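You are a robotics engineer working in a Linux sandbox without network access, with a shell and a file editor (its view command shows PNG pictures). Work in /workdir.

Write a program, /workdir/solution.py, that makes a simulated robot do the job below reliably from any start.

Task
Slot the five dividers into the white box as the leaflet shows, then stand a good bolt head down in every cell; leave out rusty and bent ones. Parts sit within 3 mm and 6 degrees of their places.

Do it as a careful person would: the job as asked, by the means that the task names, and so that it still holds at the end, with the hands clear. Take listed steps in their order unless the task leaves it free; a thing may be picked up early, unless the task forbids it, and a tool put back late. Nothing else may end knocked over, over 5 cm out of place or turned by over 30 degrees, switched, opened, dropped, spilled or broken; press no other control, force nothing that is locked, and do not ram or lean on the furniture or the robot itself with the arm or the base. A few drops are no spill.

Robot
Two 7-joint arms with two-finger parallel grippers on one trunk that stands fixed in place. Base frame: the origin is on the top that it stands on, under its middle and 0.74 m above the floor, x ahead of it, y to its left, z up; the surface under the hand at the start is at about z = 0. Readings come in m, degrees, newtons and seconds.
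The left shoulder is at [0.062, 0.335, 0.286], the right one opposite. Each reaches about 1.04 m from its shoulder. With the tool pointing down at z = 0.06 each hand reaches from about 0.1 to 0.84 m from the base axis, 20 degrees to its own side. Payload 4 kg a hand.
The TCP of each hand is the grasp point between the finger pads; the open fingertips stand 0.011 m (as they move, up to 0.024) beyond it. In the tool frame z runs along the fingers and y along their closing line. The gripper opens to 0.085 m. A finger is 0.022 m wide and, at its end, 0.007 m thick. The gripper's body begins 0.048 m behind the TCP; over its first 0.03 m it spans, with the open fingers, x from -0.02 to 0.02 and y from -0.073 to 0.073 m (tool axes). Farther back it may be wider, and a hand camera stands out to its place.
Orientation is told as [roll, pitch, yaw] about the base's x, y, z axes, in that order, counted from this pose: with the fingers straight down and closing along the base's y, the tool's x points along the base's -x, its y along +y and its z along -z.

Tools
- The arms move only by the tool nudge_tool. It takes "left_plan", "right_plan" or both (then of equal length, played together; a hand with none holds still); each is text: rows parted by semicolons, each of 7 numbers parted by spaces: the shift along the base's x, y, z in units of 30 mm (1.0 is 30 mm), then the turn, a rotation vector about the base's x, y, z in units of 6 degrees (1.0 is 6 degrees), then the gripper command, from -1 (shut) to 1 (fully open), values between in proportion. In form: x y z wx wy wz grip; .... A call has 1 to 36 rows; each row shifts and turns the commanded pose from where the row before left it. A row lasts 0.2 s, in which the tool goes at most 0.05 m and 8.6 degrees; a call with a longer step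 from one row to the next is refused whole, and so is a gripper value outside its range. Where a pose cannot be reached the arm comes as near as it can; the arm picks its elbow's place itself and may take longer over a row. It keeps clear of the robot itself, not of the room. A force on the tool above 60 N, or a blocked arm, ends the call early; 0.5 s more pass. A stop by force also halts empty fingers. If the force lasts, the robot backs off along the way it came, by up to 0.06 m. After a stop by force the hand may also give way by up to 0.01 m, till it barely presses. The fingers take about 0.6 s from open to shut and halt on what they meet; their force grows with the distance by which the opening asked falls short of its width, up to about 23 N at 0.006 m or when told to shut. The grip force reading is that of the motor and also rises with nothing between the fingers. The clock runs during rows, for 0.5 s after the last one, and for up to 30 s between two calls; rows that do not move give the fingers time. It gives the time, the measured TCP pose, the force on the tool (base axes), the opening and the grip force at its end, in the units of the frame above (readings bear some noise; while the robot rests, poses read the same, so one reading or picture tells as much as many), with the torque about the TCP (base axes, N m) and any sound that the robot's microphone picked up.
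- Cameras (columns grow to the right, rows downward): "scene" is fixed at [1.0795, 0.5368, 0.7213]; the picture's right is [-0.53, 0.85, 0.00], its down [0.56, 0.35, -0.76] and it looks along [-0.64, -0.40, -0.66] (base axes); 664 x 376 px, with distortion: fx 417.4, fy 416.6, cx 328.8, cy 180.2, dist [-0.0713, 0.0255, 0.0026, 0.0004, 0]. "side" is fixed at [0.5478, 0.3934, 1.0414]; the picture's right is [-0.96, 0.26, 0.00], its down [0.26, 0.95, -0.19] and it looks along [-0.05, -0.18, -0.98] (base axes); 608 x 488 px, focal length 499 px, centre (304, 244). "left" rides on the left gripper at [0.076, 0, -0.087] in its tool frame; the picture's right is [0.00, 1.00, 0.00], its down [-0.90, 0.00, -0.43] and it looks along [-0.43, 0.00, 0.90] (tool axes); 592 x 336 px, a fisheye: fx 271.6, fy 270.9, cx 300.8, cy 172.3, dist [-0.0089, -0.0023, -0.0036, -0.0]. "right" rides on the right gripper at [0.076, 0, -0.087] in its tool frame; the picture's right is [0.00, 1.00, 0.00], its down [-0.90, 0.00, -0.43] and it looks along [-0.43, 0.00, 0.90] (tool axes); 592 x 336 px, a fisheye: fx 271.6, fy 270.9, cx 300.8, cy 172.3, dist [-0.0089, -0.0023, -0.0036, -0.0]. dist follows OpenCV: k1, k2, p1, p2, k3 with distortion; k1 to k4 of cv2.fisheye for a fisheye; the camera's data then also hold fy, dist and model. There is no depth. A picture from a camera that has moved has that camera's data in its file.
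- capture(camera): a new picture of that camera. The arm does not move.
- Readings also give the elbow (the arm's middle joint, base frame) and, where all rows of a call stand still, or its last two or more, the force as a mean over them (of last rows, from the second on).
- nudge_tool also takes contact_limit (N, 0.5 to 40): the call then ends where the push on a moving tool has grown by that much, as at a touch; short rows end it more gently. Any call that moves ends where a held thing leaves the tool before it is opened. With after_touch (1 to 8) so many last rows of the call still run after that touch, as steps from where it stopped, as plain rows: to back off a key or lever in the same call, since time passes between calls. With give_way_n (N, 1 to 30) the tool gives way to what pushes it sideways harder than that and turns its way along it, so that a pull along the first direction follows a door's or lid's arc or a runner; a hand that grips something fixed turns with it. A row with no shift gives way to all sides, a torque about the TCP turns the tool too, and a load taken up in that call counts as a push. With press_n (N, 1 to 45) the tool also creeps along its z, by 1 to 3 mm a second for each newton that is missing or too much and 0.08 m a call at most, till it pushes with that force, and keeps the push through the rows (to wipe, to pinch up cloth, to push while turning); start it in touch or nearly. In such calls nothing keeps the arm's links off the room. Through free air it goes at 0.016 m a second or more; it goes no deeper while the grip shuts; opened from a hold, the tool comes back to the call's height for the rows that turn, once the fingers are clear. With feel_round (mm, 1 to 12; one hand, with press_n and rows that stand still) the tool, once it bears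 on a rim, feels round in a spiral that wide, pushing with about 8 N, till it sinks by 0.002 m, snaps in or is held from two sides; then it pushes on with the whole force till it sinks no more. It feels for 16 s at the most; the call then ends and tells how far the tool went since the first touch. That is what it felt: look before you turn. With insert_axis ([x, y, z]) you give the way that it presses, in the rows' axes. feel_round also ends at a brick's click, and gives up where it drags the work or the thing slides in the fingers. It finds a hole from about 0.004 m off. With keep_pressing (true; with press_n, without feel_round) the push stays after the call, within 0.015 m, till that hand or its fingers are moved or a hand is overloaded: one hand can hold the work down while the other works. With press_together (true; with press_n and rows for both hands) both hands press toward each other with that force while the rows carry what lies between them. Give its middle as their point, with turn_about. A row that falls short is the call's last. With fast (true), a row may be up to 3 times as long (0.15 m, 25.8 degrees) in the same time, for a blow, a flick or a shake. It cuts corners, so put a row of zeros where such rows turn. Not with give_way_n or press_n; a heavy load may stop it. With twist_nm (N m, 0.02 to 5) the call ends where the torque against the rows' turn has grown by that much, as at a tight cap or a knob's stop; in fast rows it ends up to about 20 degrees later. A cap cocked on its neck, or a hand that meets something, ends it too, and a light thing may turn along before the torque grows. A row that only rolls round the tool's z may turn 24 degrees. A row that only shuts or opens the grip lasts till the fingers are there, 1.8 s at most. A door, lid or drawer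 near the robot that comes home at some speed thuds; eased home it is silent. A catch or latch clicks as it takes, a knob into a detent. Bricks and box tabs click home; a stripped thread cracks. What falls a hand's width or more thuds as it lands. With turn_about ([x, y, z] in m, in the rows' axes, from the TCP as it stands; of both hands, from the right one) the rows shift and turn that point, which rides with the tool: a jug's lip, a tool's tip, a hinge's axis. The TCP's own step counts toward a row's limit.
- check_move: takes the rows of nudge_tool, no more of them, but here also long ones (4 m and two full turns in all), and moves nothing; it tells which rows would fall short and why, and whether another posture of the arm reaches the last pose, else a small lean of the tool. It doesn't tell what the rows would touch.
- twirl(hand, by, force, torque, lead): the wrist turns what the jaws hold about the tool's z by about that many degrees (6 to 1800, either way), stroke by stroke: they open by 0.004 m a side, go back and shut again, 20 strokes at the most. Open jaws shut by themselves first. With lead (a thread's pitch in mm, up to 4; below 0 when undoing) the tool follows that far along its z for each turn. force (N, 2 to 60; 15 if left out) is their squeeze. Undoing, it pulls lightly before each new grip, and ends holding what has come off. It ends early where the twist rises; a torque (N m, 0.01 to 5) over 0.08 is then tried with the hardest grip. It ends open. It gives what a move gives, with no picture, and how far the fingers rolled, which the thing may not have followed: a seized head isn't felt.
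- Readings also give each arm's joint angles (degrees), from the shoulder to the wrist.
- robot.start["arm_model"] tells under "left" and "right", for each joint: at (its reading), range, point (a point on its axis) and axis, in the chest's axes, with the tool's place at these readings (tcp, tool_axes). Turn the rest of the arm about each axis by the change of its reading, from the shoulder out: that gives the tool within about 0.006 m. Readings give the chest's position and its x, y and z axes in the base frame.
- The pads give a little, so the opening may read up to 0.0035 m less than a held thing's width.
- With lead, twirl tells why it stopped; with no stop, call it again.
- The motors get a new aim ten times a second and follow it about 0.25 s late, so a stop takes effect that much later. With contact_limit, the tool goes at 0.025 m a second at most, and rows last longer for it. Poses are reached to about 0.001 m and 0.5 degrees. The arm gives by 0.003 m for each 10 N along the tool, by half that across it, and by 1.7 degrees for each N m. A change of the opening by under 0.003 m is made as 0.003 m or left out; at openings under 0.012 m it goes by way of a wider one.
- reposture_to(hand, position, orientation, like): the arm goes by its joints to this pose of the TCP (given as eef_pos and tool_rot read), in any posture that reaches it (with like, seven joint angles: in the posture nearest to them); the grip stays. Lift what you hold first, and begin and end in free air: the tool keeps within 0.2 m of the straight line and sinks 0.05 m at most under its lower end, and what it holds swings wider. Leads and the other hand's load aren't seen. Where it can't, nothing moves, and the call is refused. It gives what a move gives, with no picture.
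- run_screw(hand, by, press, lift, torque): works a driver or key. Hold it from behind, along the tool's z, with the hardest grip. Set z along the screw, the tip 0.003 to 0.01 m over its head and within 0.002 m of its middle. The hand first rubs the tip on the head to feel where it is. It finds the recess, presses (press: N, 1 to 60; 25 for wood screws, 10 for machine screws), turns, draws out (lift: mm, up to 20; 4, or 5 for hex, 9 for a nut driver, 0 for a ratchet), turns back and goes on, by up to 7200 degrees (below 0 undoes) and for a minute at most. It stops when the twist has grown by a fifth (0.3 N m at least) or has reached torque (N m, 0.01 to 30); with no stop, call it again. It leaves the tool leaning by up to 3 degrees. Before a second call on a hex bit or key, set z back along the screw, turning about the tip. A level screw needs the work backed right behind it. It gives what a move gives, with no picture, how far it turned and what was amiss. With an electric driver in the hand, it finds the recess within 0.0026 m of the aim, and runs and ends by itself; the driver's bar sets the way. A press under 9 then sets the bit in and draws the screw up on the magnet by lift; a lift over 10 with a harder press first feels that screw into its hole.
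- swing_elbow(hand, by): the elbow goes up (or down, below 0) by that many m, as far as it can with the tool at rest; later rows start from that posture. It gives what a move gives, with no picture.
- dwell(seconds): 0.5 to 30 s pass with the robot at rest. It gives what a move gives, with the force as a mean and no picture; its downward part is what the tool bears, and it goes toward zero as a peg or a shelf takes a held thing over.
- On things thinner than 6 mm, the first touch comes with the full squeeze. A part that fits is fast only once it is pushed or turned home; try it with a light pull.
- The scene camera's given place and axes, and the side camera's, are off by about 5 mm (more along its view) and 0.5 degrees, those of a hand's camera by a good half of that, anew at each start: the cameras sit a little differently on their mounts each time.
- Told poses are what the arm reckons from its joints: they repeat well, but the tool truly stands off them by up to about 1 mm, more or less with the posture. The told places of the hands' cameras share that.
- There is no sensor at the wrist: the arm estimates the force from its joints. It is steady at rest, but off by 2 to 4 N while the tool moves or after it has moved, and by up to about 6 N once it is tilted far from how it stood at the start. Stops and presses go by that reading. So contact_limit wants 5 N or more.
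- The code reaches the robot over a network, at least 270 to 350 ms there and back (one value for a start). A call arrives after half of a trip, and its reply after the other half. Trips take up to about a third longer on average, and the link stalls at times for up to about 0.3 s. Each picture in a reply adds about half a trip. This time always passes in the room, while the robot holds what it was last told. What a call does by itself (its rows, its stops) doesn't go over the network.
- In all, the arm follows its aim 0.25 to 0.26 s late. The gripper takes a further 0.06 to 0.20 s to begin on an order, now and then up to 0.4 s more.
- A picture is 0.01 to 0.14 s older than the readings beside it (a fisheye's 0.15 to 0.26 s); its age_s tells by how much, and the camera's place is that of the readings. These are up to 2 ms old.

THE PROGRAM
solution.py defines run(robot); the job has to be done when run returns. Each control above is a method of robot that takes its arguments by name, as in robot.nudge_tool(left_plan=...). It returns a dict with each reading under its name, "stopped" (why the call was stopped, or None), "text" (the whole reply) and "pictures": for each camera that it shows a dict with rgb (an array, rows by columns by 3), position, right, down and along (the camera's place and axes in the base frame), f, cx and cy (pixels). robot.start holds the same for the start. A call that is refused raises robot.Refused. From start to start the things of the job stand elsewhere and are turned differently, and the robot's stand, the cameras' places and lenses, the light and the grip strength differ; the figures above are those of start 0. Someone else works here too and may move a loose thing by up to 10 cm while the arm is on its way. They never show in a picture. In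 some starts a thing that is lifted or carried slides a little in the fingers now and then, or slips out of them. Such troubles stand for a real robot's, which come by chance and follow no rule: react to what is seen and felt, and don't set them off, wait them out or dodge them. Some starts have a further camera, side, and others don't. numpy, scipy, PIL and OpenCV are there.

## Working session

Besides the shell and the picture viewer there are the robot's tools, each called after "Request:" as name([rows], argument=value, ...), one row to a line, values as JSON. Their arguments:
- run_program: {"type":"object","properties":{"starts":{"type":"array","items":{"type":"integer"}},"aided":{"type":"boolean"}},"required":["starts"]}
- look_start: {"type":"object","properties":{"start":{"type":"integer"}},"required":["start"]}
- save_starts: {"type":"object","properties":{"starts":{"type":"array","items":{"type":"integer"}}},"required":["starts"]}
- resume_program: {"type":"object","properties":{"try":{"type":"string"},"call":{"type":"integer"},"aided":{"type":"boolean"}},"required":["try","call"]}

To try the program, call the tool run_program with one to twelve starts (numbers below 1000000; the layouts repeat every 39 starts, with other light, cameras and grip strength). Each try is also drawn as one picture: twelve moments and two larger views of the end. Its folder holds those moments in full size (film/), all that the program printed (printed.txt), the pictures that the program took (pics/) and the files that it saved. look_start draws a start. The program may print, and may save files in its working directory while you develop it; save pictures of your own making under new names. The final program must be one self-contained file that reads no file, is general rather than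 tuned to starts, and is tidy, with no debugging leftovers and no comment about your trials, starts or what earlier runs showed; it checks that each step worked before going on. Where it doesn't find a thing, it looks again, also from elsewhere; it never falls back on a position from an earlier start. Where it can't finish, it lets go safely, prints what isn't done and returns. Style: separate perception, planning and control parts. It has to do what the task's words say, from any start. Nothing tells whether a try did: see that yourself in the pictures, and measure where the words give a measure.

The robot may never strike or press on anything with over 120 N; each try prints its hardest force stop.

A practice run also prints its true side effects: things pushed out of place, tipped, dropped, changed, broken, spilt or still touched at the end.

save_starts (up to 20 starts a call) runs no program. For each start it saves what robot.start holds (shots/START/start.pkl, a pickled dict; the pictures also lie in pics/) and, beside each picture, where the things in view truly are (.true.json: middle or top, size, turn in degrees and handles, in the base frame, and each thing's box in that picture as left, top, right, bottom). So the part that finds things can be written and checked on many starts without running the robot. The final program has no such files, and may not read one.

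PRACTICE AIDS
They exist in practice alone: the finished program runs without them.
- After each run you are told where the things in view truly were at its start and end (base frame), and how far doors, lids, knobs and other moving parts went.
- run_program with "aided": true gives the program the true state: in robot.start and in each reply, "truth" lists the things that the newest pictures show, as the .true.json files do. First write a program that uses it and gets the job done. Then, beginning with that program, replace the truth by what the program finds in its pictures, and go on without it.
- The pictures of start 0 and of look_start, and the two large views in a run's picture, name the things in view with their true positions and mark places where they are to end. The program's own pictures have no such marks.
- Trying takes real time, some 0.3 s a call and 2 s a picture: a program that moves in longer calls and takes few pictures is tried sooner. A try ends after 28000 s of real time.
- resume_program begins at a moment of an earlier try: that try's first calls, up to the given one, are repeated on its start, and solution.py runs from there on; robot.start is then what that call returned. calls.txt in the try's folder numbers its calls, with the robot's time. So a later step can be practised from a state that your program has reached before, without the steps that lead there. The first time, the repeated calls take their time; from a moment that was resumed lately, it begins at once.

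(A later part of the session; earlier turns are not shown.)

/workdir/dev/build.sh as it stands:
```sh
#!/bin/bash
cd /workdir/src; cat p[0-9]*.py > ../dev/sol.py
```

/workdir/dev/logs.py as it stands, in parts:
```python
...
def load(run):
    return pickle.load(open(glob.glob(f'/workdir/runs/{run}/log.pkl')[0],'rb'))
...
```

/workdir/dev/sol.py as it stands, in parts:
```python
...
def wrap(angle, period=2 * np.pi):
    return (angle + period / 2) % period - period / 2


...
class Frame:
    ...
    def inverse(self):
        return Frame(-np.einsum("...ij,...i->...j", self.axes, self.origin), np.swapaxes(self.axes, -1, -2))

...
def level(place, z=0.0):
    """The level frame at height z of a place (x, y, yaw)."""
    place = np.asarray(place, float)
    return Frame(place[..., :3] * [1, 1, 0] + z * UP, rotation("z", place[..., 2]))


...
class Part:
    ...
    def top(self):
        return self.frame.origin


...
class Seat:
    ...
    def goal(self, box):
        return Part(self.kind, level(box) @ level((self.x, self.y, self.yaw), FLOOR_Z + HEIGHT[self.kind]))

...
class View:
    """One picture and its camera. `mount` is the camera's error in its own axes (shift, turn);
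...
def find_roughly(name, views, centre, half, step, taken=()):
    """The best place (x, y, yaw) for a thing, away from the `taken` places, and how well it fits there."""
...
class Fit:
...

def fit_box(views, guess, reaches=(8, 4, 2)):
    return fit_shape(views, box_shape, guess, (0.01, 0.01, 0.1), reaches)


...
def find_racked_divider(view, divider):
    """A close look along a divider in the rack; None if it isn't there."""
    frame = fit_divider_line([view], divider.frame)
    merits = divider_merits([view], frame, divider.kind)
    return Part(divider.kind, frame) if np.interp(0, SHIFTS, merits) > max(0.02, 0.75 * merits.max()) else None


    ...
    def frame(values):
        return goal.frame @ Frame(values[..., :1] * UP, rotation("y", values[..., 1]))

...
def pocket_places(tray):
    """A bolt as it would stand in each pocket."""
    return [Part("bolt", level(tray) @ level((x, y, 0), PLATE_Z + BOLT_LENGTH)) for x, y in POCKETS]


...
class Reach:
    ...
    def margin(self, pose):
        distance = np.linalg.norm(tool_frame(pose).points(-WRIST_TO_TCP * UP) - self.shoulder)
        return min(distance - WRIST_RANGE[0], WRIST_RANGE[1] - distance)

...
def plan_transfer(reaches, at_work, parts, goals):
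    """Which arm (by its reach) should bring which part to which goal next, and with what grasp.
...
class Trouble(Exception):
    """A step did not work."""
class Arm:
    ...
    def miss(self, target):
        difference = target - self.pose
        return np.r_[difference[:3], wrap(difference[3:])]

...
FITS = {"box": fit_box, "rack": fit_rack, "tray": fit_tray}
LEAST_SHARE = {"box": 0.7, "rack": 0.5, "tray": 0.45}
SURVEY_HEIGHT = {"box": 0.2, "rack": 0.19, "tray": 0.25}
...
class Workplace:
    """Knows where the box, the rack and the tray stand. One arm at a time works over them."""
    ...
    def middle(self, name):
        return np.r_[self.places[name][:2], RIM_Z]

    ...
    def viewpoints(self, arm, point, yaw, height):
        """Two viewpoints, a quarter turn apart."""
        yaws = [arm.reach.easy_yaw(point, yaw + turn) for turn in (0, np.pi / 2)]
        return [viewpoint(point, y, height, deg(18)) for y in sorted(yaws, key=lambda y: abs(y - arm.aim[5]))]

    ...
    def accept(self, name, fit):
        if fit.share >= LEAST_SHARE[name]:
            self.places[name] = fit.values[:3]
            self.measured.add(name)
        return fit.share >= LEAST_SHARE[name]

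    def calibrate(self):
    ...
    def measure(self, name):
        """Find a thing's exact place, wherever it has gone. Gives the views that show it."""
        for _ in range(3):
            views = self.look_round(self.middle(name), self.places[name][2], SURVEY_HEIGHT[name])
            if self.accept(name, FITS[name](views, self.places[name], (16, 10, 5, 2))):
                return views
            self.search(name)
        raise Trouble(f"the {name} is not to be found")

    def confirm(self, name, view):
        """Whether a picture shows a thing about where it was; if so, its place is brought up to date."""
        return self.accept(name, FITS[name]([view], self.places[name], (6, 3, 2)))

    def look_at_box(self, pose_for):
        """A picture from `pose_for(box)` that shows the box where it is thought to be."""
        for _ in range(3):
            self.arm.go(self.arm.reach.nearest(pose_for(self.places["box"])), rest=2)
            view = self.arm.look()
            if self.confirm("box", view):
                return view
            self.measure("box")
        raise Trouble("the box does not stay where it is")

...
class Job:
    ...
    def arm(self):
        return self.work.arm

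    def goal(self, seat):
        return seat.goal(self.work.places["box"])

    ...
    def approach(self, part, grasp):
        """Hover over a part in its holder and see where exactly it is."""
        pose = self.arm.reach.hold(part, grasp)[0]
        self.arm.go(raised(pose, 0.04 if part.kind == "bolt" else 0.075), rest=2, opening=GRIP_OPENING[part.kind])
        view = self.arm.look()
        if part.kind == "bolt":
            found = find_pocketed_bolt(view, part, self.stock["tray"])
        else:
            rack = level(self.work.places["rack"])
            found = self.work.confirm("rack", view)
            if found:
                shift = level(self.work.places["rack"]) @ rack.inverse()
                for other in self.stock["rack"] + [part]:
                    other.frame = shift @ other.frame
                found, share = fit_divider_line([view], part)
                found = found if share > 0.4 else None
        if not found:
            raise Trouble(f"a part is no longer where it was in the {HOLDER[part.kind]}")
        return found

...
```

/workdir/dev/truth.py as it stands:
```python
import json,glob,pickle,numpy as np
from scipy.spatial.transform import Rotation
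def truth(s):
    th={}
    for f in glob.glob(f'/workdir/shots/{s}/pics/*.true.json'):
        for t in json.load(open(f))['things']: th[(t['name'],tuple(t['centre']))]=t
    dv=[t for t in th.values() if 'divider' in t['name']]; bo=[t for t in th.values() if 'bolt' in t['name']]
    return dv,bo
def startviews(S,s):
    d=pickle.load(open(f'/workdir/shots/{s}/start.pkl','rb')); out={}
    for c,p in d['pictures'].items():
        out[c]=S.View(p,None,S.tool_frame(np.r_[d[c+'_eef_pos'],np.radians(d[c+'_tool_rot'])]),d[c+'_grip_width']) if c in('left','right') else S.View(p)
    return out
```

```bash
cd /workdir/src; python - <<'E'
s=open('p6_job.py').read()
a=s.index('        else:\n            rack = level'); b=s.index('        if not found:\n            raise Trouble(f"a part is no')
s=s[:a]+'''        else:
            found = find_racked_divider(view, part)
'''+s[b:]
s=s.replace('LEAST_SHARE = {"box": 0.7, "rack": 0.5, "tray": 0.45}','LEAST_SHARE = {"box": 0.6, "rack": 0.4, "tray": 0.28}')
s=s.replace('''        if fit.share >= LEAST_SHARE[name]:
            self.places[name] = fit.values[:3]
            self.measured.add(name)
        return fit.share >= LEAST_SHARE[name]
''','''        if fit.weakest < LEAST_SHARE[name]:
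            return False
        self.places[name] = fit.values[:3]
        self.measured.add(name)
        return True
''')
s=s.replace("FITS[name](views, self.places[name], (16, 10, 5, 2))","FITS[name](views, self.places[name])")
a=s.index('    def confirm'); b=s.index('    def look_at_box')
s=s[:a]+s[b:]
s=s.replace('''if self.confirm("box", view):''','''if self.accept("box", fit_box([view], self.places["box"], (6, 3, 2))):''')
open('p6_job.py','w').write(s)
s=open('p2_fit.py').read()
s=s.replace("def fit_box(views, guess, reaches=(8, 4, 2)):","def fit_box(views, guess, reaches=(16, 10, 5, 2)):")
open('p2_fit.py','w').write(s)
E
cat > ../dev/dbg.py <<'E'


# ---- development only
import pickle as _pickle, time as _time, traceback as _tb
_LOG = open('log.txt', 'w'); _EV = []; _T = {}
np.set_printoptions(suppress=True, linewidth=220, precision=2)
_MM = np.array([1e3, 1e3, 1e3, 57.3, 57.3, 57.3])
def _n(): return len(_T['tap'].log) - 1
def _say(*a): print(f'[{_n()}]', *[round(x, 4) if isinstance(x, float) else x for x in a], file=_LOG, flush=True)
_print = print
def print(*a, **k):
    _print(*a, **k)
    if not k: _say('PRINT', *a)
class _Tap:
    def __init__(s, robot):
        s._r = robot; s.start = robot.start; s.log = [('start', {}, robot.start)]
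    def __getattr__(s, n):
        f = getattr(s._r, n)
        if not callable(f) or n == 'Refused': return f
        def call(**k):
            out = f(**k); s.log.append((n, k, out))
            if out.get('stopped'):
                h = 'left' if 'left_plan' in k else 'right'
                _say('STOP', out['stopped'][:70], np.round(out[h + '_eef_pos'], 4).tolist(), out[h + '_wrist_force'], out[h + '_grip_width'], 't', out['clock'])
            snd = [x for x in out if 'sound' in x and out[x]]
            if snd: _say('SOUND', [out[x] for x in snd])
            return out
        return call
def _rel(a, b):
    if a is None: return None
    r = b.frame.inverse() @ a.frame; r = r @ level((0, 0, wrap(r.yaw, np.pi) - r.yaw))
    return np.r_[r.origin, Rotation.from_matrix(r.axes).as_rotvec()] * _MM
def _plain(x):
    if isinstance(x, View): return ('view', x._call, x._mount)
    if isinstance(x, Part): return ('part', x.kind, x.frame.origin, x.frame.axes)
    if isinstance(x, Frame): return ('frame', x.origin, x.axes)
    if isinstance(x, Fit): return ('fit', x.values, x.shares, x.counts)
    if isinstance(x, (list, tuple)): return [_plain(y) for y in x]
    return x
_vi = View.__init__
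def _view_init(s, picture, mount=None, *a, **k):
    _vi(s, picture, mount, *a, **k); s._call = _n(); s._mount = mount
View.__init__ = _view_init
def _watch(name, show):
    f = globals()[name]
    def g(*a, **k):
        out = f(*a, **k); _EV.append((name, _n(), _plain(a), _plain(out))); _say(' ', name, *show(out, *a)); return out
    globals()[name] = g
_watch('find_slide', lambda o, *a: [o * _MM[:5]])
_watch('find_pocketed_bolt', lambda o, v, b, *a: [_rel(o, b)])
_watch('find_racked_divider', lambda o, v, b: [_rel(o, b)])
_watch('find_seated_bolt', lambda o, v, b: [_rel(o, b)])
_watch('find_seated_divider', lambda o, v, b: [_rel(o, b)])
_watch('find_racked_dividers', lambda o, *a: [[p.kind for p in o]])
_watch('fit_standing_bolt', lambda o, *a: [o[1].shares, o[1].counts])
_watch('find_roughly', lambda o, n, *a: [n, o[0].round(4).tolist(), o[1]])
_watch('calibrate_mount', lambda o, *a: [o.values[3:] * _MM, o.shares])
def _method(cls, name, show, before=False):
    f = getattr(cls, name)
    def g(s, *a, **k):
        if before: _say(name, *show(s, None, *a))
        out = f(s, *a, **k)
        if not before: _say(' ', name, *show(s, out, *a))
        return out
    setattr(cls, name, g)
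_method(Workplace, 'accept', lambda s, o, n, fit: [n, o, fit.values[:3].round(4).tolist(), fit.shares, fit.counts])
_method(Workplace, 'survey', lambda s, o, n: [n, s.arm.name, len(o)])
_method(Arm, 'feel', lambda s, o, t: [s.miss(t) * _MM, s.reading[s.name + '_wrist_force'], s.width])
_method(Job, 'plan', lambda s, o, *a: ['======', s.arm.name, o[1], 'pitch', round(np.degrees(np.arccos(min(1, -o[2].axes[2, 2])))), o[0].top.round(3).tolist()])
_run = run
def run(robot):
    tap = _T['tap'] = _Tap(robot)
    try:
        _run(tap)
    except Exception:
        _say(_tb.format_exc()); raise
    finally:
        _pickle.dump(tap.log, open('log.pkl', 'wb')); _pickle.dump(_EV, open('ev.pkl', 'wb'))
E
cd ../dev; ./build.sh; cat sol.py dbg.py > ../solution.py; python - <<'E'
# dry planning check on all layouts
import sol as S, numpy as np, pickle, time, os
from truth import *
for s in sorted(int(x) for x in os.listdir('/workdir/shots') if x.isdigit())[:39:3]:
    d=pickle.load(open(f'/workdir/shots/{s}/start.pkl','rb'))
    class R: start=d
    w=S.Workplace(R); v=startviews(S,s); vs=[v[c] for c in ('scene','left','right')]
    for n in('box','tray','rack'): w.places[n]=S.find_roughly(n,vs,*S.WORKTOP,0.003,list(w.places.values()))[0]
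    parts=S.pocket_places(w.places['tray']); parts=[p for i,p in enumerate(parts) if i not in (4,6,11)]
    goals=[x.goal(w.places['box']) for x in S.BOLT_SEATS]; re=[a.reach for a in w.arms]
    def shortfall(arm,h):
        return max(0,*(-arm.reach.margin(p) for p in w.viewpoints(arm,w.middle(h),w.places[h][2],S.SURVEY_HEIGHT[h])))
    sf=[shortfall(a,'tray') for a in w.arms]; cur=re[int(np.argmin(sf))]; out=''; t=time.time()
    while goals:
        cur,p,g,gr=S.plan_transfer(re,cur,parts,goals); parts.remove(p); goals.remove(g)
        out+=' %s%d'%('LR'[re.index(cur)],round(np.degrees(np.arccos(min(1,-gr.axes[2,2])))))
    print(s,np.round(w.places['box'],2),'rack',np.round([shortfall(a,'rack') for a in w.arms],3),'tray',np.round(sf,3),out,round(time.time()-t,1))
E
```

```text
0 [0.52 0.17 0.  ] rack [0.014 0.151] tray [0 0]  L0 L0 L0 L0 L0 L0 L0 L0 L0 R0 R0 R0 0.6
3 [0.52 0.16 0.  ] rack [0.    0.131] tray [0 0]  L0 L0 L0 L0 L0 L0 L0 L0 L0 R0 R0 R0 0.6
6 [0.53 0.16 0.05] rack [0.024 0.135] tray [0 0]  L0 L0 L0 L0 L0 L0 L0 L0 L0 R0 R0 R0 0.6
9 [0.52 0.17 0.  ] rack [0.    0.134] tray [0 0]  L0 L0 L0 L0 L0 L0 L0 L0 L0 R0 R0 R0 0.6
12 [0.52 0.16 0.  ] rack [0.004 0.12 ] tray [0 0]  L0 L0 L0 L0 L0 L0 L0 L0 L0 R0 R0 R0 0.5
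15 [0.52 0.16 0.  ] rack [0.    0.113] tray [0 0]  L0 L0 L0 L0 L0 L0 L0 L0 L0 R0 R0 R0 0.5
18 [0.53 0.17 0.05] rack [0.    0.111] tray [0 0]  L0 L0 L0 L0 L0 L0 L0 L0 L0 R0 R0 R0 0.6
21 [0.47 0.07 1.57] rack [0 0] tray [0.    0.096]  L0 L0 L0 L0 L0 L0 L0 L0 L0 L0 L0 L0 0.7
24 [ 0.52 -0.02  1.57] rack [0.014 0.   ] tray [0.    0.051]  L0 L0 L0 L0 L0 L0 L0 L0 L0 L0 L0 L0 0.5
27 [0.52 0.17 0.  ] rack [0.019 0.159] tray [0 0]  L0 L0 L0 L0 L0 L0 L0 L0 L0 R0 R0 R0 0.5
30 [0.52 0.08 1.57] rack [0 0] tray [0.    0.122]  L0 L0 L0 L0 L0 L0 L0 L0 L0 L0 L0 L0 0.8
33 [0.52 0.17 0.  ] rack [0.002 0.131] tray [0 0]  L0 L0 L0 L0 L0 L0 L0 L0 L0 R0 R0 R0 0.5
36 [0.53 0.17 0.05] rack [0.015 0.158] tray [0 0]  L0 L0 L0 L0 L0 L0 L0 L0 L0 R0 R0 R0 0.5
```

```bash
cd /workdir; wc -l solution.py; tail -5 solution.py; python -c "import ast;ast.parse(open('solution.py').read())"; grep -n "MERIT" solution.py
```

```text
1361 solution.py
        _run(tap)
    except Exception:
        _say(_tb.format_exc()); raise
    finally:
        _pickle.dump(tap.log, open('log.pkl', 'wb')); _pickle.dump(_EV, open('ev.pkl', 'wb'))
```

Request:
run_program(starts=[0,1,2,5,6,7,8,9,10,11,12,13])

```text
start 0: the program ran to its end; ended at 638 s after 337 calls; force stops 0; side effects: long bolt11 is still touched; picture: runs/008_start0/film.png
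truly, at the start (base frame, m): short divider middle [0.758, 0.243, 0.036], turned 179.0 degrees; short divider middle [0.758, 0.207, 0.036], turned 179.0 degrees; short divider middle [0.757, 0.171, 0.036], turned 179.0 degrees; long divider middle [0.757, 0.135, 0.036], turned 179.0 degrees; long divider middle [0.756, 0.099, 0.036], turned 179.0 degrees; bright long bolt middle [0.372, 0.22, 0.046], turned 169.0 degrees; bright long bolt middle [0.28, 0.22, 0.046], turned 162.0 degrees; bright long bolt middle [0.234, 0.22, 0.046], turned 170.0 degrees; bright long bolt middle [0.188, 0.22, 0.046], turned -168.0 degrees; bright long bolt middle [0.372, 0.17, 0.046], turned 167.0 degrees; bright long bolt middle [0.326, 0.17, 0.046], turned -170.0 degrees; bright long bolt middle [0.28, 0.17, 0.046], turned 169.0 degrees; bright long bolt middle [0.188, 0.17, 0.046], turned -179.0 degrees; bright long bolt middle [0.372, 0.12, 0.046], turned -161.0 degrees; bright long bolt middle [0.326, 0.12, 0.046], turned 155.0 degrees; bright long bolt middle [0.234, 0.12, 0.046], turned 161.0 degrees
truly, at the end (base frame, m): short divider middle [0.559, 0.17, 0.038], turned 90.0 degrees; short divider middle [0.526, 0.17, 0.038], turned 90.0 degrees; short divider middle [0.493, 0.17, 0.038], turned 90.0 degrees; long divider middle [0.526, 0.187, 0.038], turned 180.0 degrees; long divider middle [0.526, 0.154, 0.038], turned 180.0 degrees; bright long bolt middle [0.372, 0.22, 0.046], turned 169.0 degrees; bright long bolt middle [0.58, 0.202, 0.048], turned -85.0 degrees; bright long bolt middle [0.234, 0.22, 0.046], turned 170.0 degrees; bright long bolt middle [0.188, 0.22, 0.046], turned -168.0 degrees; bright long bolt middle [0.645, 0.221, 0.006], turned 178.0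 degrees; bright long bolt middle [0.104, 0.124, 0.006], turned -6.0 degrees; bright long bolt middle [0.607, 0.301, 0.01], turned 40.0 degrees; bright long bolt middle [0.188, 0.17, 0.046], turned -179.0 degrees; bright long bolt middle [0.542, 0.183, 0.068], turned 115.0 degrees; bright long bolt middle [0.378, 0.395, 0.382], turned -91.0 degrees; bright long bolt middle [0.234, 0.12, 0.046], turned 161.0 degrees
dly; setting it again.
The bolt at (+50, +33) mm from the box's middle sits badly; setting it again.
The bolt at (+50, +33) mm from the box's middle caught on its way in; trying again.
The bolt at (+50, +33) mm from the box's middle sits badly; setting it again.
Trouble: the bolt at (+50, +33) mm from the box's middle does not stay in its place
Trouble: the bolt at (+50, +33) mm from the box's middle is not in its seat
The bolt at (+50, +33) mm from the box's middle caught on its way in; trying again.
The bolt at (+50, +33) mm from the box's middle caught on its way in; trying again.
The bolt at (+50, +33) mm from the box's middle caught on its way in; trying again.
The bolt at (+50, +33) mm from the box's middle caught on its way in; trying again.
Trouble: the bolt at (+50, +33) mm from the box's middle does not go in
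The bolt at (+50, +33) mm from the box's middle caught on its way in; trying again.
The bolt at (+50, +33) mm from the box's middle caught on its way in; trying again.
The bolt at (+50, +33) mm from the box's middle sits badly; setting it again.
Trouble: the fingers met something on their way down
The bolt at (+50, +33) mm from the box's middle caught on its way in; trying again.
The bolt at (+50, +33) mm from the box's middle caught on its way in; trying again.
Trouble: the bolt at (+50, +33) mm from the box's middle is not in its seat
The bolt at (+50, +33) mm from the box's middle caught on its way in; trying again.
The bolt at (+50, +33) mm from the box's middle caught on its way in; trying again.
The bolt at (+50, +33) mm from the box's middle caught on its way in; trying again.
The bolt at (+50, +33) mm from the box's middle caught on its way in; trying again.
Trouble: the bolt at (+50, +33) mm from the box's middle does not go in
Giving up: the bolt at (+50, +33) mm from the box's middle does not go in
Not done: bolt at (-50, -33) mm from the box's middle
Not done: bolt at (-50, +0) mm from the box's middle
Not done: bolt at (-50, +33) mm from the box's middle
Not done: bolt at (-16, -33) mm from the box's middle
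Not done: bolt at (-16, +0) mm from the box's middle
Not done: bolt at (-16, +33) mm from the box's middle
Not done: bolt at (+16, -33) mm from the box's middle
Not done: bolt at (+16, +0) mm from the box's middle
Not done: bolt at (+16, +33) mm from the box's middle
Not done: bolt at (+50, -33) mm from the box's middle
Not done: bolt at (+50, +0) mm from the box's middle
Not done: bolt at (+50, +33) mm from the box's middle

start 1: the program ran to its end; ended at 722 s after 393 calls; force stops 0; side effects: none; picture: runs/008_start1/film.png
truly, at the start (base frame, m): short divider middle [0.59, -0.181, 0.036], turned 102.0 degrees; short divider middle [0.554, -0.189, 0.036], turned 102.0 degrees; short divider middle [0.519, -0.196, 0.036], turned 102.0 degrees; long divider middle [0.484, -0.203, 0.036], turned 102.0 degrees; long divider middle [0.449, -0.21, 0.036], turned 102.0 degrees; bright long bolt middle [0.57, 0.178, 0.046], turned 79.0 degrees; bright long bolt middle [0.57, 0.27, 0.046], turned 72.0 degrees; bright long bolt middle [0.57, 0.316, 0.046], turned 80.0 degrees; bright long bolt middle [0.57, 0.362, 0.046], turned 102.0 degrees; bright long bolt middle [0.52, 0.178, 0.046], turned 77.0 degrees; bright long bolt middle [0.52, 0.224, 0.046], turned 100.0 degrees; bright long bolt middle [0.52, 0.27, 0.046], turned 79.0 degrees; bright long bolt middle [0.52, 0.362, 0.046], turned 91.0 degrees; bright long bolt middle [0.47, 0.178, 0.046], turned 109.0 degrees; bright long bolt middle [0.47, 0.224, 0.046], turned 65.0 degrees; bright long bolt middle [0.47, 0.316, 0.046], turned 71.0 degrees
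truly, at the end (base frame, m): short divider middle [0.52, -0.008, 0.038], turned 0.0 degrees; short divider middle [0.519, 0.025, 0.038], turned 1.0 degrees; short divider middle [0.519, 0.058, 0.038], turned 1.0 degrees; long divider middle [0.536, 0.025, 0.038], turned 90.0 degrees; long divider middle [0.503, 0.025, 0.038], turned 90.0 degrees; bright long bolt middle [0.487, 0.041, 0.048], turned 89.0 degrees; bright long bolt middle [0.519, 0.041, 0.048], turned 90.0 degrees; bright long bolt middle [0.519, 0.074, 0.048], turned 90.0 degrees; bright long bolt middle [0.552, 0.075, 0.048], turned 90.0 degrees; bright long bolt middle [0.487, 0.008, 0.048], turned 91.0 degrees; bright long bolt middle [0.519, 0.009, 0.048], turned 91.0 degrees; bright long bolt middle [0.553, -0.024, 0.048], turned 90.0 degrees; bright long bolt middle [0.552, 0.042, 0.048], turned 90.0 degrees; bright long bolt middle [0.49, -0.025, 0.048], turned 76.0 degrees; bright long bolt middle [0.52, -0.025, 0.048], turned 90.0 degrees; bright long bolt middle [0.486, 0.075, 0.048], turned 91.0 degrees
The bolt at (+16, +33) mm from the box's middle sits badly; setting it again.
The bolt at (-50, +33) mm from the box's middle sits badly; setting it again.
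The bolt at (-50, +33) mm from the box's middle caught on its way in; trying again.
The bolt at (-50, +33) mm from the box's middle sits badly; setting it again.
The bolt at (-50, +33) mm from the box's middle sits badly; setting it again.
The bolt at (-50, +33) mm from the box's middle sits badly; setting it again.
Trouble: the bolt at (-50, +33) mm from the box's middle does not stay in its place
Trouble: no part is left for the bolt at (-50, +33) mm from the box's middle
Looking again for the tray.
Trouble: no part is left for the bolt at (-50, +33) mm from the box's middle
Looking again for the tray.
Trouble: no part is left for the bolt at (-50, +33) mm from the box's middle
Trouble: no part is left for the bolt at (-50, +33) mm from the box's middle
Trouble: no part is left for the bolt at (-50, +33) mm from the box's middle
Giving up: no part is left for the bolt at (-50, +33) mm from the box's middle
Not done: bolt at (-50, +33) mm from the box's middle

start 2: the program ran to its end; ended at 599 s after 327 calls; force stops 0; side effects: long bolt7 is still touched; picture: runs/008_start2/film.png
truly, at the start (base frame, m): short divider middle [0.739, 0.237, 0.036], turned -178.0 degrees; short divider middle [0.741, 0.201, 0.036], turned -178.0 degrees; short divider middle [0.742, 0.165, 0.036], turned -178.0 degrees; long divider middle [0.743, 0.129, 0.036], turned -178.0 degrees; long divider middle [0.744, 0.093, 0.036], turned -178.0 degrees; bright long bolt middle [0.372, 0.22, 0.046], turned 169.0 degrees; bright long bolt middle [0.28, 0.22, 0.046], turned 162.0 degrees; bright long bolt middle [0.234, 0.22, 0.046], turned 170.0 degrees; bright long bolt middle [0.188, 0.22, 0.046], turned -168.0 degrees; bright long bolt middle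 [0.372, 0.17, 0.046], turned 167.0 degrees; bright long bolt middle [0.326, 0.17, 0.046], turned -170.0 degrees; bright long bolt middle [0.28, 0.17, 0.046], turned 169.0 degrees; bright long bolt middle [0.188, 0.17, 0.046], turned -179.0 degrees; bright long bolt middle [0.372, 0.12, 0.046], turned -161.0 degrees; bright long bolt middle [0.326, 0.12, 0.046], turned 155.0 degrees; bright long bolt middle [0.234, 0.12, 0.046], turned 161.0 degrees
truly, at the end (base frame, m): short divider middle [0.559, 0.169, 0.038], turned 90.0 degrees; short divider middle [0.525, 0.17, 0.038], turned 90.0 degrees; short divider middle [0.493, 0.17, 0.038], turned 90.0 degrees; long divider middle [0.525, 0.186, 0.038], turned 180.0 degrees; long divider middle [0.525, 0.153, 0.038], turned -180.0 degrees; bright long bolt middle [0.342, 0.199, 0.03], turned 116.0 degrees; bright long bolt middle [0.577, 0.2, 0.048], turned -180.0 degrees; bright long bolt middle [0.234, 0.22, 0.046], turned 170.0 degrees; bright long bolt middle [0.188, 0.22, 0.046], turned -168.0 degrees; bright long bolt middle [0.581, 0.338, 0.01], turned -132.0 degrees; bright long bolt middle [0.181, 0.211, 0.058], turned -43.0 degrees; bright long bolt middle [0.38, 0.395, 0.381], turned -76.0 degrees; bright long bolt middle [0.188, 0.17, 0.046], turned -179.0 degrees; bright long bolt middle [0.052, 0.068, 0.006], turned -62.0 degrees; bright long bolt middle [0.326, 0.12, 0.046], turned 155.0 degrees; bright long bolt middle [0.234, 0.12, 0.046], turned 161.0 degrees
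he commanded pose is now the measured one
Trouble: stopped in row 6 (left hand): the held thing left the tool; the commanded pose is now the measured one
Trouble: the bolt at (-50, -33) mm from the box's middle is not in its seat
The bolt at (-50, -33) mm from the box's middle caught on its way in; trying again.
The bolt at (-50, -33) mm from the box's middle caught on its way in; trying again.
The bolt at (-50, -33) mm from the box's middle caught on its way in; trying again.
Trouble: the bolt at (-50, -33) mm from the box's middle is not in its seat
The bolt at (-50, -33) mm from the box's middle caught on its way in; trying again.
The bolt at (-50, -33) mm from the box's middle caught on its way in; trying again.
The bolt at (-50, -33) mm from the box's middle caught on its way in; trying again.
The bolt at (-50, -33) mm from the box's middle caught on its way in; trying again.
Trouble: the bolt at (-50, -33) mm from the box's middle does not go in
The bolt at (-50, -33) mm from the box's middle caught on its way in; trying again.
The bolt at (-50, -33) mm from the box's middle caught on its way in; trying again.
The bolt at (-50, -33) mm from the box's middle caught on its way in; trying again.
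The bolt at (-50, -33) mm from the box's middle caught on its way in; trying again.
Trouble: the bolt at (-50, -33) mm from the box's middle does not go in
The bolt at (-50, -33) mm from the box's middle caught on its way in; trying again.
The bolt at (-50, -33) mm from the box's middle caught on its way in; trying again.
The bolt at (-50, -33) mm from the box's middle caught on its way in; trying again.
The bolt at (-50, -33) mm from the box's middle caught on its way in; trying again.
Trouble: the bolt at (-50, -33) mm from the box's middle does not go in
Giving up: the bolt at (-50, -33) mm from the box's middle does not go in
Not done: bolt at (-50, -33) mm from the box's middle
Not done: bolt at (-50, +0) mm from the box's middle
Not done: bolt at (-50, +33) mm from the box's middle
Not done: bolt at (-16, -33) mm from the box's middle
Not done: bolt at (-16, +0) mm from the box's middle
Not done: bolt at (-16, +33) mm from the box's middle
Not done: bolt at (+16, -33) mm from the box's middle
Not done: bolt at (+16, +0) mm from the box's middle
Not done: bolt at (+16, +33) mm from the box's middle
Not done: bolt at (+50, -33) mm from the box's middle
Not done: bolt at (+50, +0) mm from the box's middle
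Not done: bolt at (+50, +33) mm from the box's middle

start 5: the program ran to its end; ended at 915 s after 497 calls; force stops 0; side effects: long bolt9 is still touched; picture: runs/008_start5/film.png
truly, at the start (base frame, m): short divider middle [0.724, 0.24, 0.036], turned 179.0 degrees; short divider middle [0.724, 0.204, 0.036], turned 179.0 degrees; short divider middle [0.723, 0.168, 0.036], turned 179.0 degrees; long divider middle [0.722, 0.132, 0.036], turned 179.0 degrees; long divider middle [0.721, 0.096, 0.036], turned 179.0 degrees; bright long bolt middle [0.372, 0.22, 0.046], turned 169.0 degrees; bright long bolt middle [0.28, 0.22, 0.046], turned 162.0 degrees; bright long bolt middle [0.234, 0.22, 0.046], turned 170.0 degrees; bright long bolt middle [0.188, 0.22, 0.046], turned -168.0 degrees; bright long bolt middle [0.372, 0.17, 0.046], turned 167.0 degrees; bright long bolt middle [0.326, 0.17, 0.046], turned -170.0 degrees; bright long bolt middle [0.28, 0.17, 0.046], turned 169.0 degrees; bright long bolt middle [0.188, 0.17, 0.046], turned -179.0 degrees; bright long bolt middle [0.372, 0.12, 0.046], turned -161.0 degrees; bright long bolt middle [0.326, 0.12, 0.046], turned 155.0 degrees; bright long bolt middle [0.234, 0.12, 0.046], turned 161.0 degrees
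truly, at the end (base frame, m): short divider middle [0.559, 0.169, 0.038], turned 90.0 degrees; short divider middle [0.526, 0.169, 0.038], turned 90.0 degrees; short divider middle [0.492, 0.169, 0.038], turned 90.0 degrees; long divider middle [0.526, 0.186, 0.038], turned -180.0 degrees; long divider middle [0.525, 0.153, 0.038], turned -180.0 degrees; bright long bolt middle [0.575, 0.202, 0.048], turned -179.0 degrees; bright long bolt middle [0.543, 0.203, 0.048], turned 179.0 degrees; bright long bolt middle [0.511, 0.138, 0.048], turned -179.0 degrees; bright long bolt middle [0.542, 0.136, 0.048], turned 180.0 degrees; bright long bolt middle [0.575, 0.171, 0.048], turned 178.0 degrees; bright long bolt middle [0.509, 0.203, 0.048], turned 179.0 degrees; bright long bolt middle [0.576, 0.137, 0.048], turned 180.0 degrees; bright long bolt middle [0.38, -0.393, 0.372], turned 82.0 degrees; bright long bolt middle [0.543, 0.169, 0.048], turned 179.0 degrees; bright long bolt middle [0.262, 0.16, 0.03], turned 102.0 degrees; bright long bolt middle [0.212, 0.174, 0.03], turned 160.0 degrees
ught on its way in; trying again.
The bolt at (-50, +33) mm from the box's middle caught on its way in; trying again.
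Trouble: the bolt at (-50, +33) mm from the box's middle does not go in
The bolt at (-50, +33) mm from the box's middle caught on its way in; trying again.
The bolt at (-50, +33) mm from the box's middle caught on its way in; trying again.
The bolt at (-50, +33) mm from the box's middle caught on its way in; trying again.
The bolt at (-50, +33) mm from the box's middle sits badly; setting it again.
The bolt at (-50, +33) mm from the box's middle caught on its way in; trying again.
The bolt at (-50, +33) mm from the box's middle caught on its way in; trying again.
The bolt at (-50, +33) mm from the box's middle caught on its way in; trying again.
The bolt at (-50, +33) mm from the box's middle caught on its way in; trying again.
Trouble: the bolt at (-50, +33) mm from the box's middle does not go in
Trouble: stopped in row 10 (left hand): the held thing left the tool; the commanded pose is now the measured one
The bolt at (-16, -33) mm from the box's middle sits badly; setting it again.
The bolt at (-16, -33) mm from the box's middle sits badly; setting it again.
The bolt at (-16, -33) mm from the box's middle sits badly; setting it again.
The bolt at (-16, -33) mm from the box's middle sits badly; setting it again.
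Trouble: the bolt at (-16, -33) mm from the box's middle does not stay in its place
The bolt at (-16, -33) mm from the box's middle caught on its way in; trying again.
The bolt at (-16, -33) mm from the box's middle caught on its way in; trying again.
The bolt at (-16, -33) mm from the box's middle caught on its way in; trying again.
The bolt at (-16, -33) mm from the box's middle caught on its way in; trying again.
Trouble: the bolt at (-16, -33) mm from the box's middle does not go in
Trouble: no part is left for the bolt at (-50, -33) mm from the box's middle
Trouble: no part is left for the bolt at (-50, -33) mm from the box's middle
Trouble: no part is left for the bolt at (-50, -33) mm from the box's middle
Trouble: no part is left for the bolt at (-50, -33) mm from the box's middle
Giving up: no part is left for the bolt at (-50, -33) mm from the box's middle
Not done: bolt at (-50, -33) mm from the box's middle
Not done: bolt at (-50, +0) mm from the box's middle
Not done: bolt at (-50, +33) mm from the box's middle
Not done: bolt at (-16, -33) mm from the box's middle
Not done: bolt at (-16, +0) mm from the box's middle

start 6: the program ran to its end; ended at 589 s after 312 calls; force stops 0; side effects: none; picture: runs/008_start6/film.png
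truly, at the start (base frame, m): short divider middle [0.745, 0.223, 0.036], turned -177.0 degrees; short divider middle [0.748, 0.187, 0.036], turned -177.0 degrees; short divider middle [0.75, 0.151, 0.036], turned -177.0 degrees; long divider middle [0.752, 0.115, 0.036], turned -177.0 degrees; long divider middle [0.754, 0.079, 0.036], turned -177.0 degrees; bright long bolt middle [0.372, 0.22, 0.046], turned 169.0 degrees; bright long bolt middle [0.28, 0.22, 0.046], turned 162.0 degrees; bright long bolt middle [0.234, 0.22, 0.046], turned 170.0 degrees; bright long bolt middle [0.188, 0.22, 0.046], turned -168.0 degrees; bright long bolt middle [0.372, 0.17, 0.046], turned 167.0 degrees; bright long bolt middle [0.326, 0.17, 0.046], turned -170.0 degrees; bright long bolt middle [0.28, 0.17, 0.046], turned 169.0 degrees; bright long bolt middle [0.188, 0.17, 0.046], turned -179.0 degrees; bright long bolt middle [0.372, 0.12, 0.046], turned -161.0 degrees; bright long bolt middle [0.326, 0.12, 0.046], turned 155.0 degrees; bright long bolt middle [0.234, 0.12, 0.046], turned 161.0 degrees
truly, at the end (base frame, m): short divider middle [0.559, 0.17, 0.038], turned 90.0 degrees; short divider middle [0.526, 0.17, 0.038], turned 90.0 degrees; short divider middle [0.493, 0.171, 0.038], turned 90.0 degrees; long divider middle [0.526, 0.187, 0.038], turned 180.0 degrees; long divider middle [0.526, 0.154, 0.038], turned -180.0 degrees; bright long bolt middle [0.575, 0.203, 0.048], turned -180.0 degrees; bright long bolt middle [0.543, 0.204, 0.048], turned 180.0 degrees; bright long bolt middle [0.477, 0.17, 0.048], turned 180.0 degrees; bright long bolt middle [0.509, 0.137, 0.048], turned -180.0 degrees; bright long bolt middle [0.576, 0.171, 0.048],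 turned -180.0 degrees; bright long bolt middle [0.51, 0.204, 0.048], turned 180.0 degrees; bright long bolt middle [0.543, 0.171, 0.048], turned -180.0 degrees; bright long bolt middle [0.477, 0.136, 0.048], turned 179.0 degrees; bright long bolt middle [0.576, 0.138, 0.048], turned 180.0 degrees; bright long bolt middle [0.478, 0.203, 0.048], turned 179.0 degrees; bright long bolt middle [0.509, 0.171, 0.048], turned 180.0 degrees
The short divider at (+33, +0) mm from the box's middle sits badly; setting it again.
All five dividers and twelve bolts are in place.

start 7: the program ran to its end; ended at 544 s after 299 calls; force stops 0; side effects: none; picture: runs/008_start7/film.png
truly, at the start (base frame, m): short divider middle [0.595, -0.219, 0.036], turned 72.0 degrees; short divider middle [0.561, -0.208, 0.036], turned 72.0 degrees; short divider middle [0.527, -0.197, 0.036], turned 72.0 degrees; long divider middle [0.493, -0.185, 0.036], turned 72.0 degrees; long divider middle [0.459, -0.174, 0.036], turned 72.0 degrees; bright long bolt middle [0.57, 0.178, 0.046], turned 79.0 degrees; bright long bolt middle [0.57, 0.27, 0.046], turned 72.0 degrees; bright long bolt middle [0.57, 0.316, 0.046], turned 80.0 degrees; bright long bolt middle [0.57, 0.362, 0.046], turned 102.0 degrees; bright long bolt middle [0.52, 0.178, 0.046], turned 77.0 degrees; bright long bolt middle [0.52, 0.224, 0.046], turned 100.0 degrees; bright long bolt middle [0.52, 0.27, 0.046], turned 79.0 degrees; bright long bolt middle [0.52, 0.362, 0.046], turned 91.0 degrees; bright long bolt middle [0.47, 0.178, 0.046], turned 109.0 degrees; bright long bolt middle [0.47, 0.224, 0.046], turned 65.0 degrees; bright long bolt middle [0.47, 0.316, 0.046], turned 71.0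 degrees
truly, at the end (base frame, m): short divider middle [0.519, -0.008, 0.038], turned 0.0 degrees; short divider middle [0.52, 0.025, 0.038], turned 0.0 degrees; short divider middle [0.52, 0.058, 0.038], turned 0.0 degrees; long divider middle [0.536, 0.025, 0.038], turned 90.0 degrees; long divider middle [0.503, 0.025, 0.038], turned 90.0 degrees; bright long bolt middle [0.487, 0.041, 0.048], turned 90.0 degrees; bright long bolt middle [0.519, 0.041, 0.048], turned 89.0 degrees; bright long bolt middle [0.519, 0.074, 0.048], turned 89.0 degrees; bright long bolt middle [0.552, 0.075, 0.048], turned 90.0 degrees; bright long bolt middle [0.486, 0.008, 0.048], turned 90.0 degrees; bright long bolt middle [0.518, 0.009, 0.048], turned 88.0 degrees; bright long bolt middle [0.553, -0.024, 0.048], turned 90.0 degrees; bright long bolt middle [0.552, 0.041, 0.048], turned 89.0 degrees; bright long bolt middle [0.486, -0.025, 0.048], turned 90.0 degrees; bright long bolt middle [0.519, -0.025, 0.048], turned 90.0 degrees; bright long bolt middle [0.486, 0.074, 0.048], turned 89.0 degrees
All five dividers and twelve bolts are in place.

start 8: the program ran to its end; ended at 575 s after 314 calls; force stops 0; side effects: long bolt11 is still touched; picture: runs/008_start8/film.png
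truly, at the start (base frame, m): short divider middle [0.749, 0.229, 0.036], turned -177.0 degrees; short divider middle [0.751, 0.193, 0.036], turned -177.0 degrees; short divider middle [0.752, 0.157, 0.036], turned -177.0 degrees; long divider middle [0.754, 0.121, 0.036], turned -177.0 degrees; long divider middle [0.756, 0.085, 0.036], turned -177.0 degrees; bright long bolt middle [0.372, 0.22, 0.046], turned 169.0 degrees; bright long bolt middle [0.28, 0.22, 0.046], turned 162.0 degrees; bright long bolt middle [0.234, 0.22, 0.046], turned 170.0 degrees; bright long bolt middle [0.188, 0.22, 0.046], turned -168.0 degrees; bright long bolt middle [0.372, 0.17, 0.046], turned 167.0 degrees; bright long bolt middle [0.326, 0.17, 0.046], turned -170.0 degrees; bright long bolt middle [0.28, 0.17, 0.046], turned 169.0 degrees; bright long bolt middle [0.188, 0.17, 0.046], turned -179.0 degrees; bright long bolt middle [0.372, 0.12, 0.046], turned -161.0 degrees; bright long bolt middle [0.326, 0.12, 0.046], turned 155.0 degrees; bright long bolt middle [0.234, 0.12, 0.046], turned 161.0 degrees
truly, at the end (base frame, m): short divider middle [0.559, 0.169, 0.038], turned 90.0 degrees; short divider middle [0.525, 0.169, 0.038], turned 90.0 degrees; short divider middle [0.493, 0.17, 0.038], turned 90.0 degrees; long divider middle [0.526, 0.186, 0.038], turned 180.0 degrees; long divider middle [0.526, 0.153, 0.038], turned 180.0 degrees; bright long bolt middle [0.372, 0.22, 0.046], turned 169.0 degrees; bright long bolt middle [0.577, 0.202, 0.048], turned -180.0 degrees; bright long bolt middle [0.234, 0.22, 0.046], turned 170.0 degrees; bright long bolt middle [0.187, 0.219, 0.046], turned -168.0 degrees; bright long bolt middle [0.672, 0.261, 0.006],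 turned -52.0 degrees; bright long bolt middle [0.122, 0.195, 0.006], turned -82.0 degrees; bright long bolt middle [0.221, 0.311, 0.006], turned -118.0 degrees; bright long bolt middle [0.188, 0.17, 0.046], turned -179.0 degrees; bright long bolt middle [0.142, 0.187, 0.015], turned -57.0 degrees; bright long bolt middle [0.378, 0.396, 0.381], turned -81.0 degrees; bright long bolt middle [0.234, 0.12, 0.046], turned 161.0 degrees
t (-50, -33) mm from the box's middle caught on its way in; trying again.
Trouble: the bolt at (-50, -33) mm from the box's middle is not in its seat
The bolt at (-50, -33) mm from the box's middle caught on its way in; trying again.
The bolt at (-50, -33) mm from the box's middle caught on its way in; trying again.
The bolt at (-50, -33) mm from the box's middle caught on its way in; trying again.
The bolt at (-50, -33) mm from the box's middle caught on its way in; trying again.
Trouble: the bolt at (-50, -33) mm from the box's middle does not go in
The bolt at (-50, -33) mm from the box's middle caught on its way in; trying again.
The bolt at (-50, -33) mm from the box's middle caught on its way in; trying again.
The bolt at (-50, -33) mm from the box's middle caught on its way in; trying again.
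The bolt at (-50, -33) mm from the box's middle caught on its way in; trying again.
Trouble: the bolt at (-50, -33) mm from the box's middle does not go in
The bolt at (-50, -33) mm from the box's middle caught on its way in; trying again.
The bolt at (-50, -33) mm from the box's middle caught on its way in; trying again.
The bolt at (-50, -33) mm from the box's middle caught on its way in; trying again.
The bolt at (-50, -33) mm from the box's middle caught on its way in; trying again.
Trouble: the bolt at (-50, -33) mm from the box's middle does not go in
The bolt at (-50, -33) mm from the box's middle caught on its way in; trying again.
The bolt at (-50, -33) mm from the box's middle caught on its way in; trying again.
The bolt at (-50, -33) mm from the box's middle caught on its way in; trying again.
The bolt at (-50, -33) mm from the box's middle caught on its way in; trying again.
Trouble: the bolt at (-50, -33) mm from the box's middle does not go in
Giving up: the bolt at (-50, -33) mm from the box's middle does not go in
Not done: bolt at (-50, -33) mm from the box's middle
Not done: bolt at (-50, +0) mm from the box's middle
Not done: bolt at (-50, +33) mm from the box's middle
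Not done: bolt at (-16, -33) mm from the box's middle
Not done: bolt at (-16, +0) mm from the box's middle
Not done: bolt at (-16, +33) mm from the box's middle
Not done: bolt at (+16, -33) mm from the box's middle
Not done: bolt at (+16, +0) mm from the box's middle
Not done: bolt at (+16, +33) mm from the box's middle
Not done: bolt at (+50, -33) mm from the box's middle
Not done: bolt at (+50, +0) mm from the box's middle
Not done: bolt at (+50, +33) mm from the box's middle

start 9: the program ran to its end; ended at 199 s after 97 calls; force stops 0; side effects: divider long1 is still touched; picture: runs/008_start9/film.png
truly, at the start (base frame, m): short divider middle [0.73, 0.242, 0.036], turned 180.0 degrees; short divider middle [0.73, 0.206, 0.036], turned 180.0 degrees; short divider middle [0.73, 0.17, 0.036], turned 180.0 degrees; long divider middle [0.73, 0.134, 0.036], turned 180.0 degrees; long divider middle [0.73, 0.098, 0.036], turned 180.0 degrees; bright long bolt middle [0.372, 0.22, 0.046], turned 169.0 degrees; bright long bolt middle [0.28, 0.22, 0.046], turned 162.0 degrees; bright long bolt middle [0.234, 0.22, 0.046], turned 170.0 degrees; bright long bolt middle [0.188, 0.22, 0.046], turned -168.0 degrees; bright long bolt middle [0.372, 0.17, 0.046], turned 167.0 degrees; bright long bolt middle [0.326, 0.17, 0.046], turned -170.0 degrees; bright long bolt middle [0.28, 0.17, 0.046], turned 169.0 degrees; bright long bolt middle [0.188, 0.17, 0.046], turned -179.0 degrees; bright long bolt middle [0.372, 0.12, 0.046], turned -161.0 degrees; bright long bolt middle [0.326, 0.12, 0.046], turned 155.0 degrees; bright long bolt middle [0.234, 0.12, 0.046], turned 161.0 degrees
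truly, at the end (base frame, m): short divider middle [0.73, 0.242, 0.036], turned 180.0 degrees; short divider middle [0.73, 0.206, 0.036], turned 180.0 degrees; short divider middle [0.73, 0.17, 0.036], turned 180.0 degrees; long divider middle [0.51, 0.174, 0.048], turned 156.0 degrees; long divider middle [0.378, 0.394, 0.336], turned -170.0 degrees; bright long bolt middle [0.372, 0.22, 0.046], turned 169.0 degrees; bright long bolt middle [0.28, 0.22, 0.046], turned 162.0 degrees; bright long bolt middle [0.234, 0.22, 0.046], turned 170.0 degrees; bright long bolt middle [0.188, 0.22, 0.046], turned -168.0 degrees; bright long bolt middle [0.372, 0.17, 0.046], turned 167.0 degrees; bright long bolt middle [0.326, 0.17, 0.046], turned -170.0 degrees; bright long bolt middle [0.28, 0.17, 0.046], turned 169.0 degrees; bright long bolt middle [0.188, 0.17, 0.046], turned -179.0 degrees; bright long bolt middle [0.372, 0.12, 0.046], turned -161.0 degrees; bright long bolt middle [0.326, 0.12, 0.046], turned 155.0 degrees; bright long bolt middle [0.234, 0.12, 0.046], turned 161.0 degrees
The long divider at (+0, +16) mm from the box's middle caught on its way in; trying again.
Trouble: the long divider at (+0, +16) mm from the box's middle is not in its seat
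Looking again for the box.
Looking again for the box.
Looking again for the box.
Trouble: the box is not to be found
Trouble: no part is left for the long divider at (+0, -16) mm from the box's middle
Trouble: no part is left for the long divider at (+0, -16) mm from the box's middle
Trouble: no part is left for the long divider at (+0, -16) mm from the box's middle
Trouble: no part is left for the long divider at (+0, -16) mm from the box's middle
Giving up: no part is left for the long divider at (+0, -16) mm from the box's middle
Not done: long divider at (+0, -16) mm from the box's middle
Not done: long divider at (+0, +16) mm from the box's middle
Not done: short divider at (+0, +0) mm from the box's middle
Not done: short divider at (-33, +0) mm from the box's middle
Not done: short divider at (+33, +0) mm from the box's middle
Not done: bolt at (-50, -33) mm from the box's middle
Not done: bolt at (-50, +0) mm from the box's middle
Not done: bolt at (-50, +33) mm from the box's middle
Not done: bolt at (-16, -33) mm from the box's middle
Not done: bolt at (-16, +0) mm from the box's middle
Not done: bolt at (-16, +33) mm from the box's middle
Not done: bolt at (+16, -33) mm from the box's middle
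Not done: bolt at (+16, +0) mm from the box's middle
Not done: bolt at (+16, +33) mm from the box's middle
Not done: bolt at (+50, -33) mm from the box's middle
Not done: bolt at (+50, +0) mm from the box's middle
Not done: bolt at (+50, +33) mm from the box's middle

start 10: the program ran to its end; ended at 676 s after 368 calls; force stops 0; side effects: long bolt7 is still touched; picture: runs/008_start10/film.png
truly, at the start (base frame, m): short divider middle [0.35, -0.193, 0.036], turned 48.0 degrees; short divider middle [0.324, -0.169, 0.036], turned 48.0 degrees; short divider middle [0.297, -0.144, 0.036], turned 48.0 degrees; long divider middle [0.271, -0.12, 0.036], turned 48.0 degrees; long divider middle [0.244, -0.096, 0.036], turned 48.0 degrees; bright long bolt middle [0.6, 0.076, 0.046], turned 34.0 degrees; bright long bolt middle [0.665, 0.141, 0.046], turned 27.0 degrees; bright long bolt middle [0.697, 0.174, 0.046], turned 35.0 degrees; bright long bolt middle [0.73, 0.206, 0.046], turned 57.0 degrees; bright long bolt middle [0.564, 0.112, 0.046], turned 32.0 degrees; bright long bolt middle [0.597, 0.144, 0.046], turned 55.0 degrees; bright long bolt middle [0.629, 0.177, 0.046], turned 34.0 degrees; bright long bolt middle [0.694, 0.242, 0.046], turned 46.0 degrees; bright long bolt middle [0.529, 0.147, 0.046], turned 64.0 degrees; bright long bolt middle [0.561, 0.179, 0.046], turned 20.0 degrees; bright long bolt middle [0.627, 0.245, 0.046], turned 26.0 degrees
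truly, at the end (base frame, m): short divider middle [0.433, -0.021, 0.038], turned 135.0 degrees; short divider middle [0.456, 0.003, 0.038], turned 135.0 degrees; short divider middle [0.48, 0.027, 0.038], turned 135.0 degrees; long divider middle [0.468, -0.009, 0.038], turned -135.0 degrees; long divider middle [0.445, 0.015, 0.038], turned -135.0 degrees; bright long bolt middle [0.632, 0.049, 0.022], turned 82.0 degrees; bright long bolt middle [0.45, 0.186, 0.01], turned -79.0 degrees; bright long bolt middle [0.505, 0.265, 0.006], turned 176.0 degrees; bright long bolt middle [0.73, 0.206, 0.046], turned 57.0 degrees; bright long bolt middle [0.591, 0.099, 0.03], turned 74.0 degrees; bright long bolt middle [0.597, 0.144, 0.046], turned 55.0 degrees; bright long bolt middle [0.375, 0.395, 0.381], turned 101.0 degrees; bright long bolt middle [0.518, 0.014, 0.048], turned 45.0 degrees; bright long bolt middle [0.471, 0.126, 0.01], turned -83.0 degrees; bright long bolt middle [0.561, 0.179, 0.046], turned 20.0 degrees; bright long bolt middle [0.53, 0.081, 0.006], turned -136.0 degrees
lt at (+50, -33) mm from the box's middle caught on its way in; trying again.
Trouble: the bolt at (+50, -33) mm from the box's middle does not go in
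The bolt at (+50, -33) mm from the box's middle caught on its way in; trying again.
The bolt at (+50, -33) mm from the box's middle caught on its way in; trying again.
The bolt at (+50, -33) mm from the box's middle caught on its way in; trying again.
The bolt at (+50, -33) mm from the box's middle caught on its way in; trying again.
Trouble: the bolt at (+50, -33) mm from the box's middle does not go in
The bolt at (+50, -33) mm from the box's middle caught on its way in; trying again.
The bolt at (+50, -33) mm from the box's middle caught on its way in; trying again.
The bolt at (+50, -33) mm from the box's middle caught on its way in; trying again.
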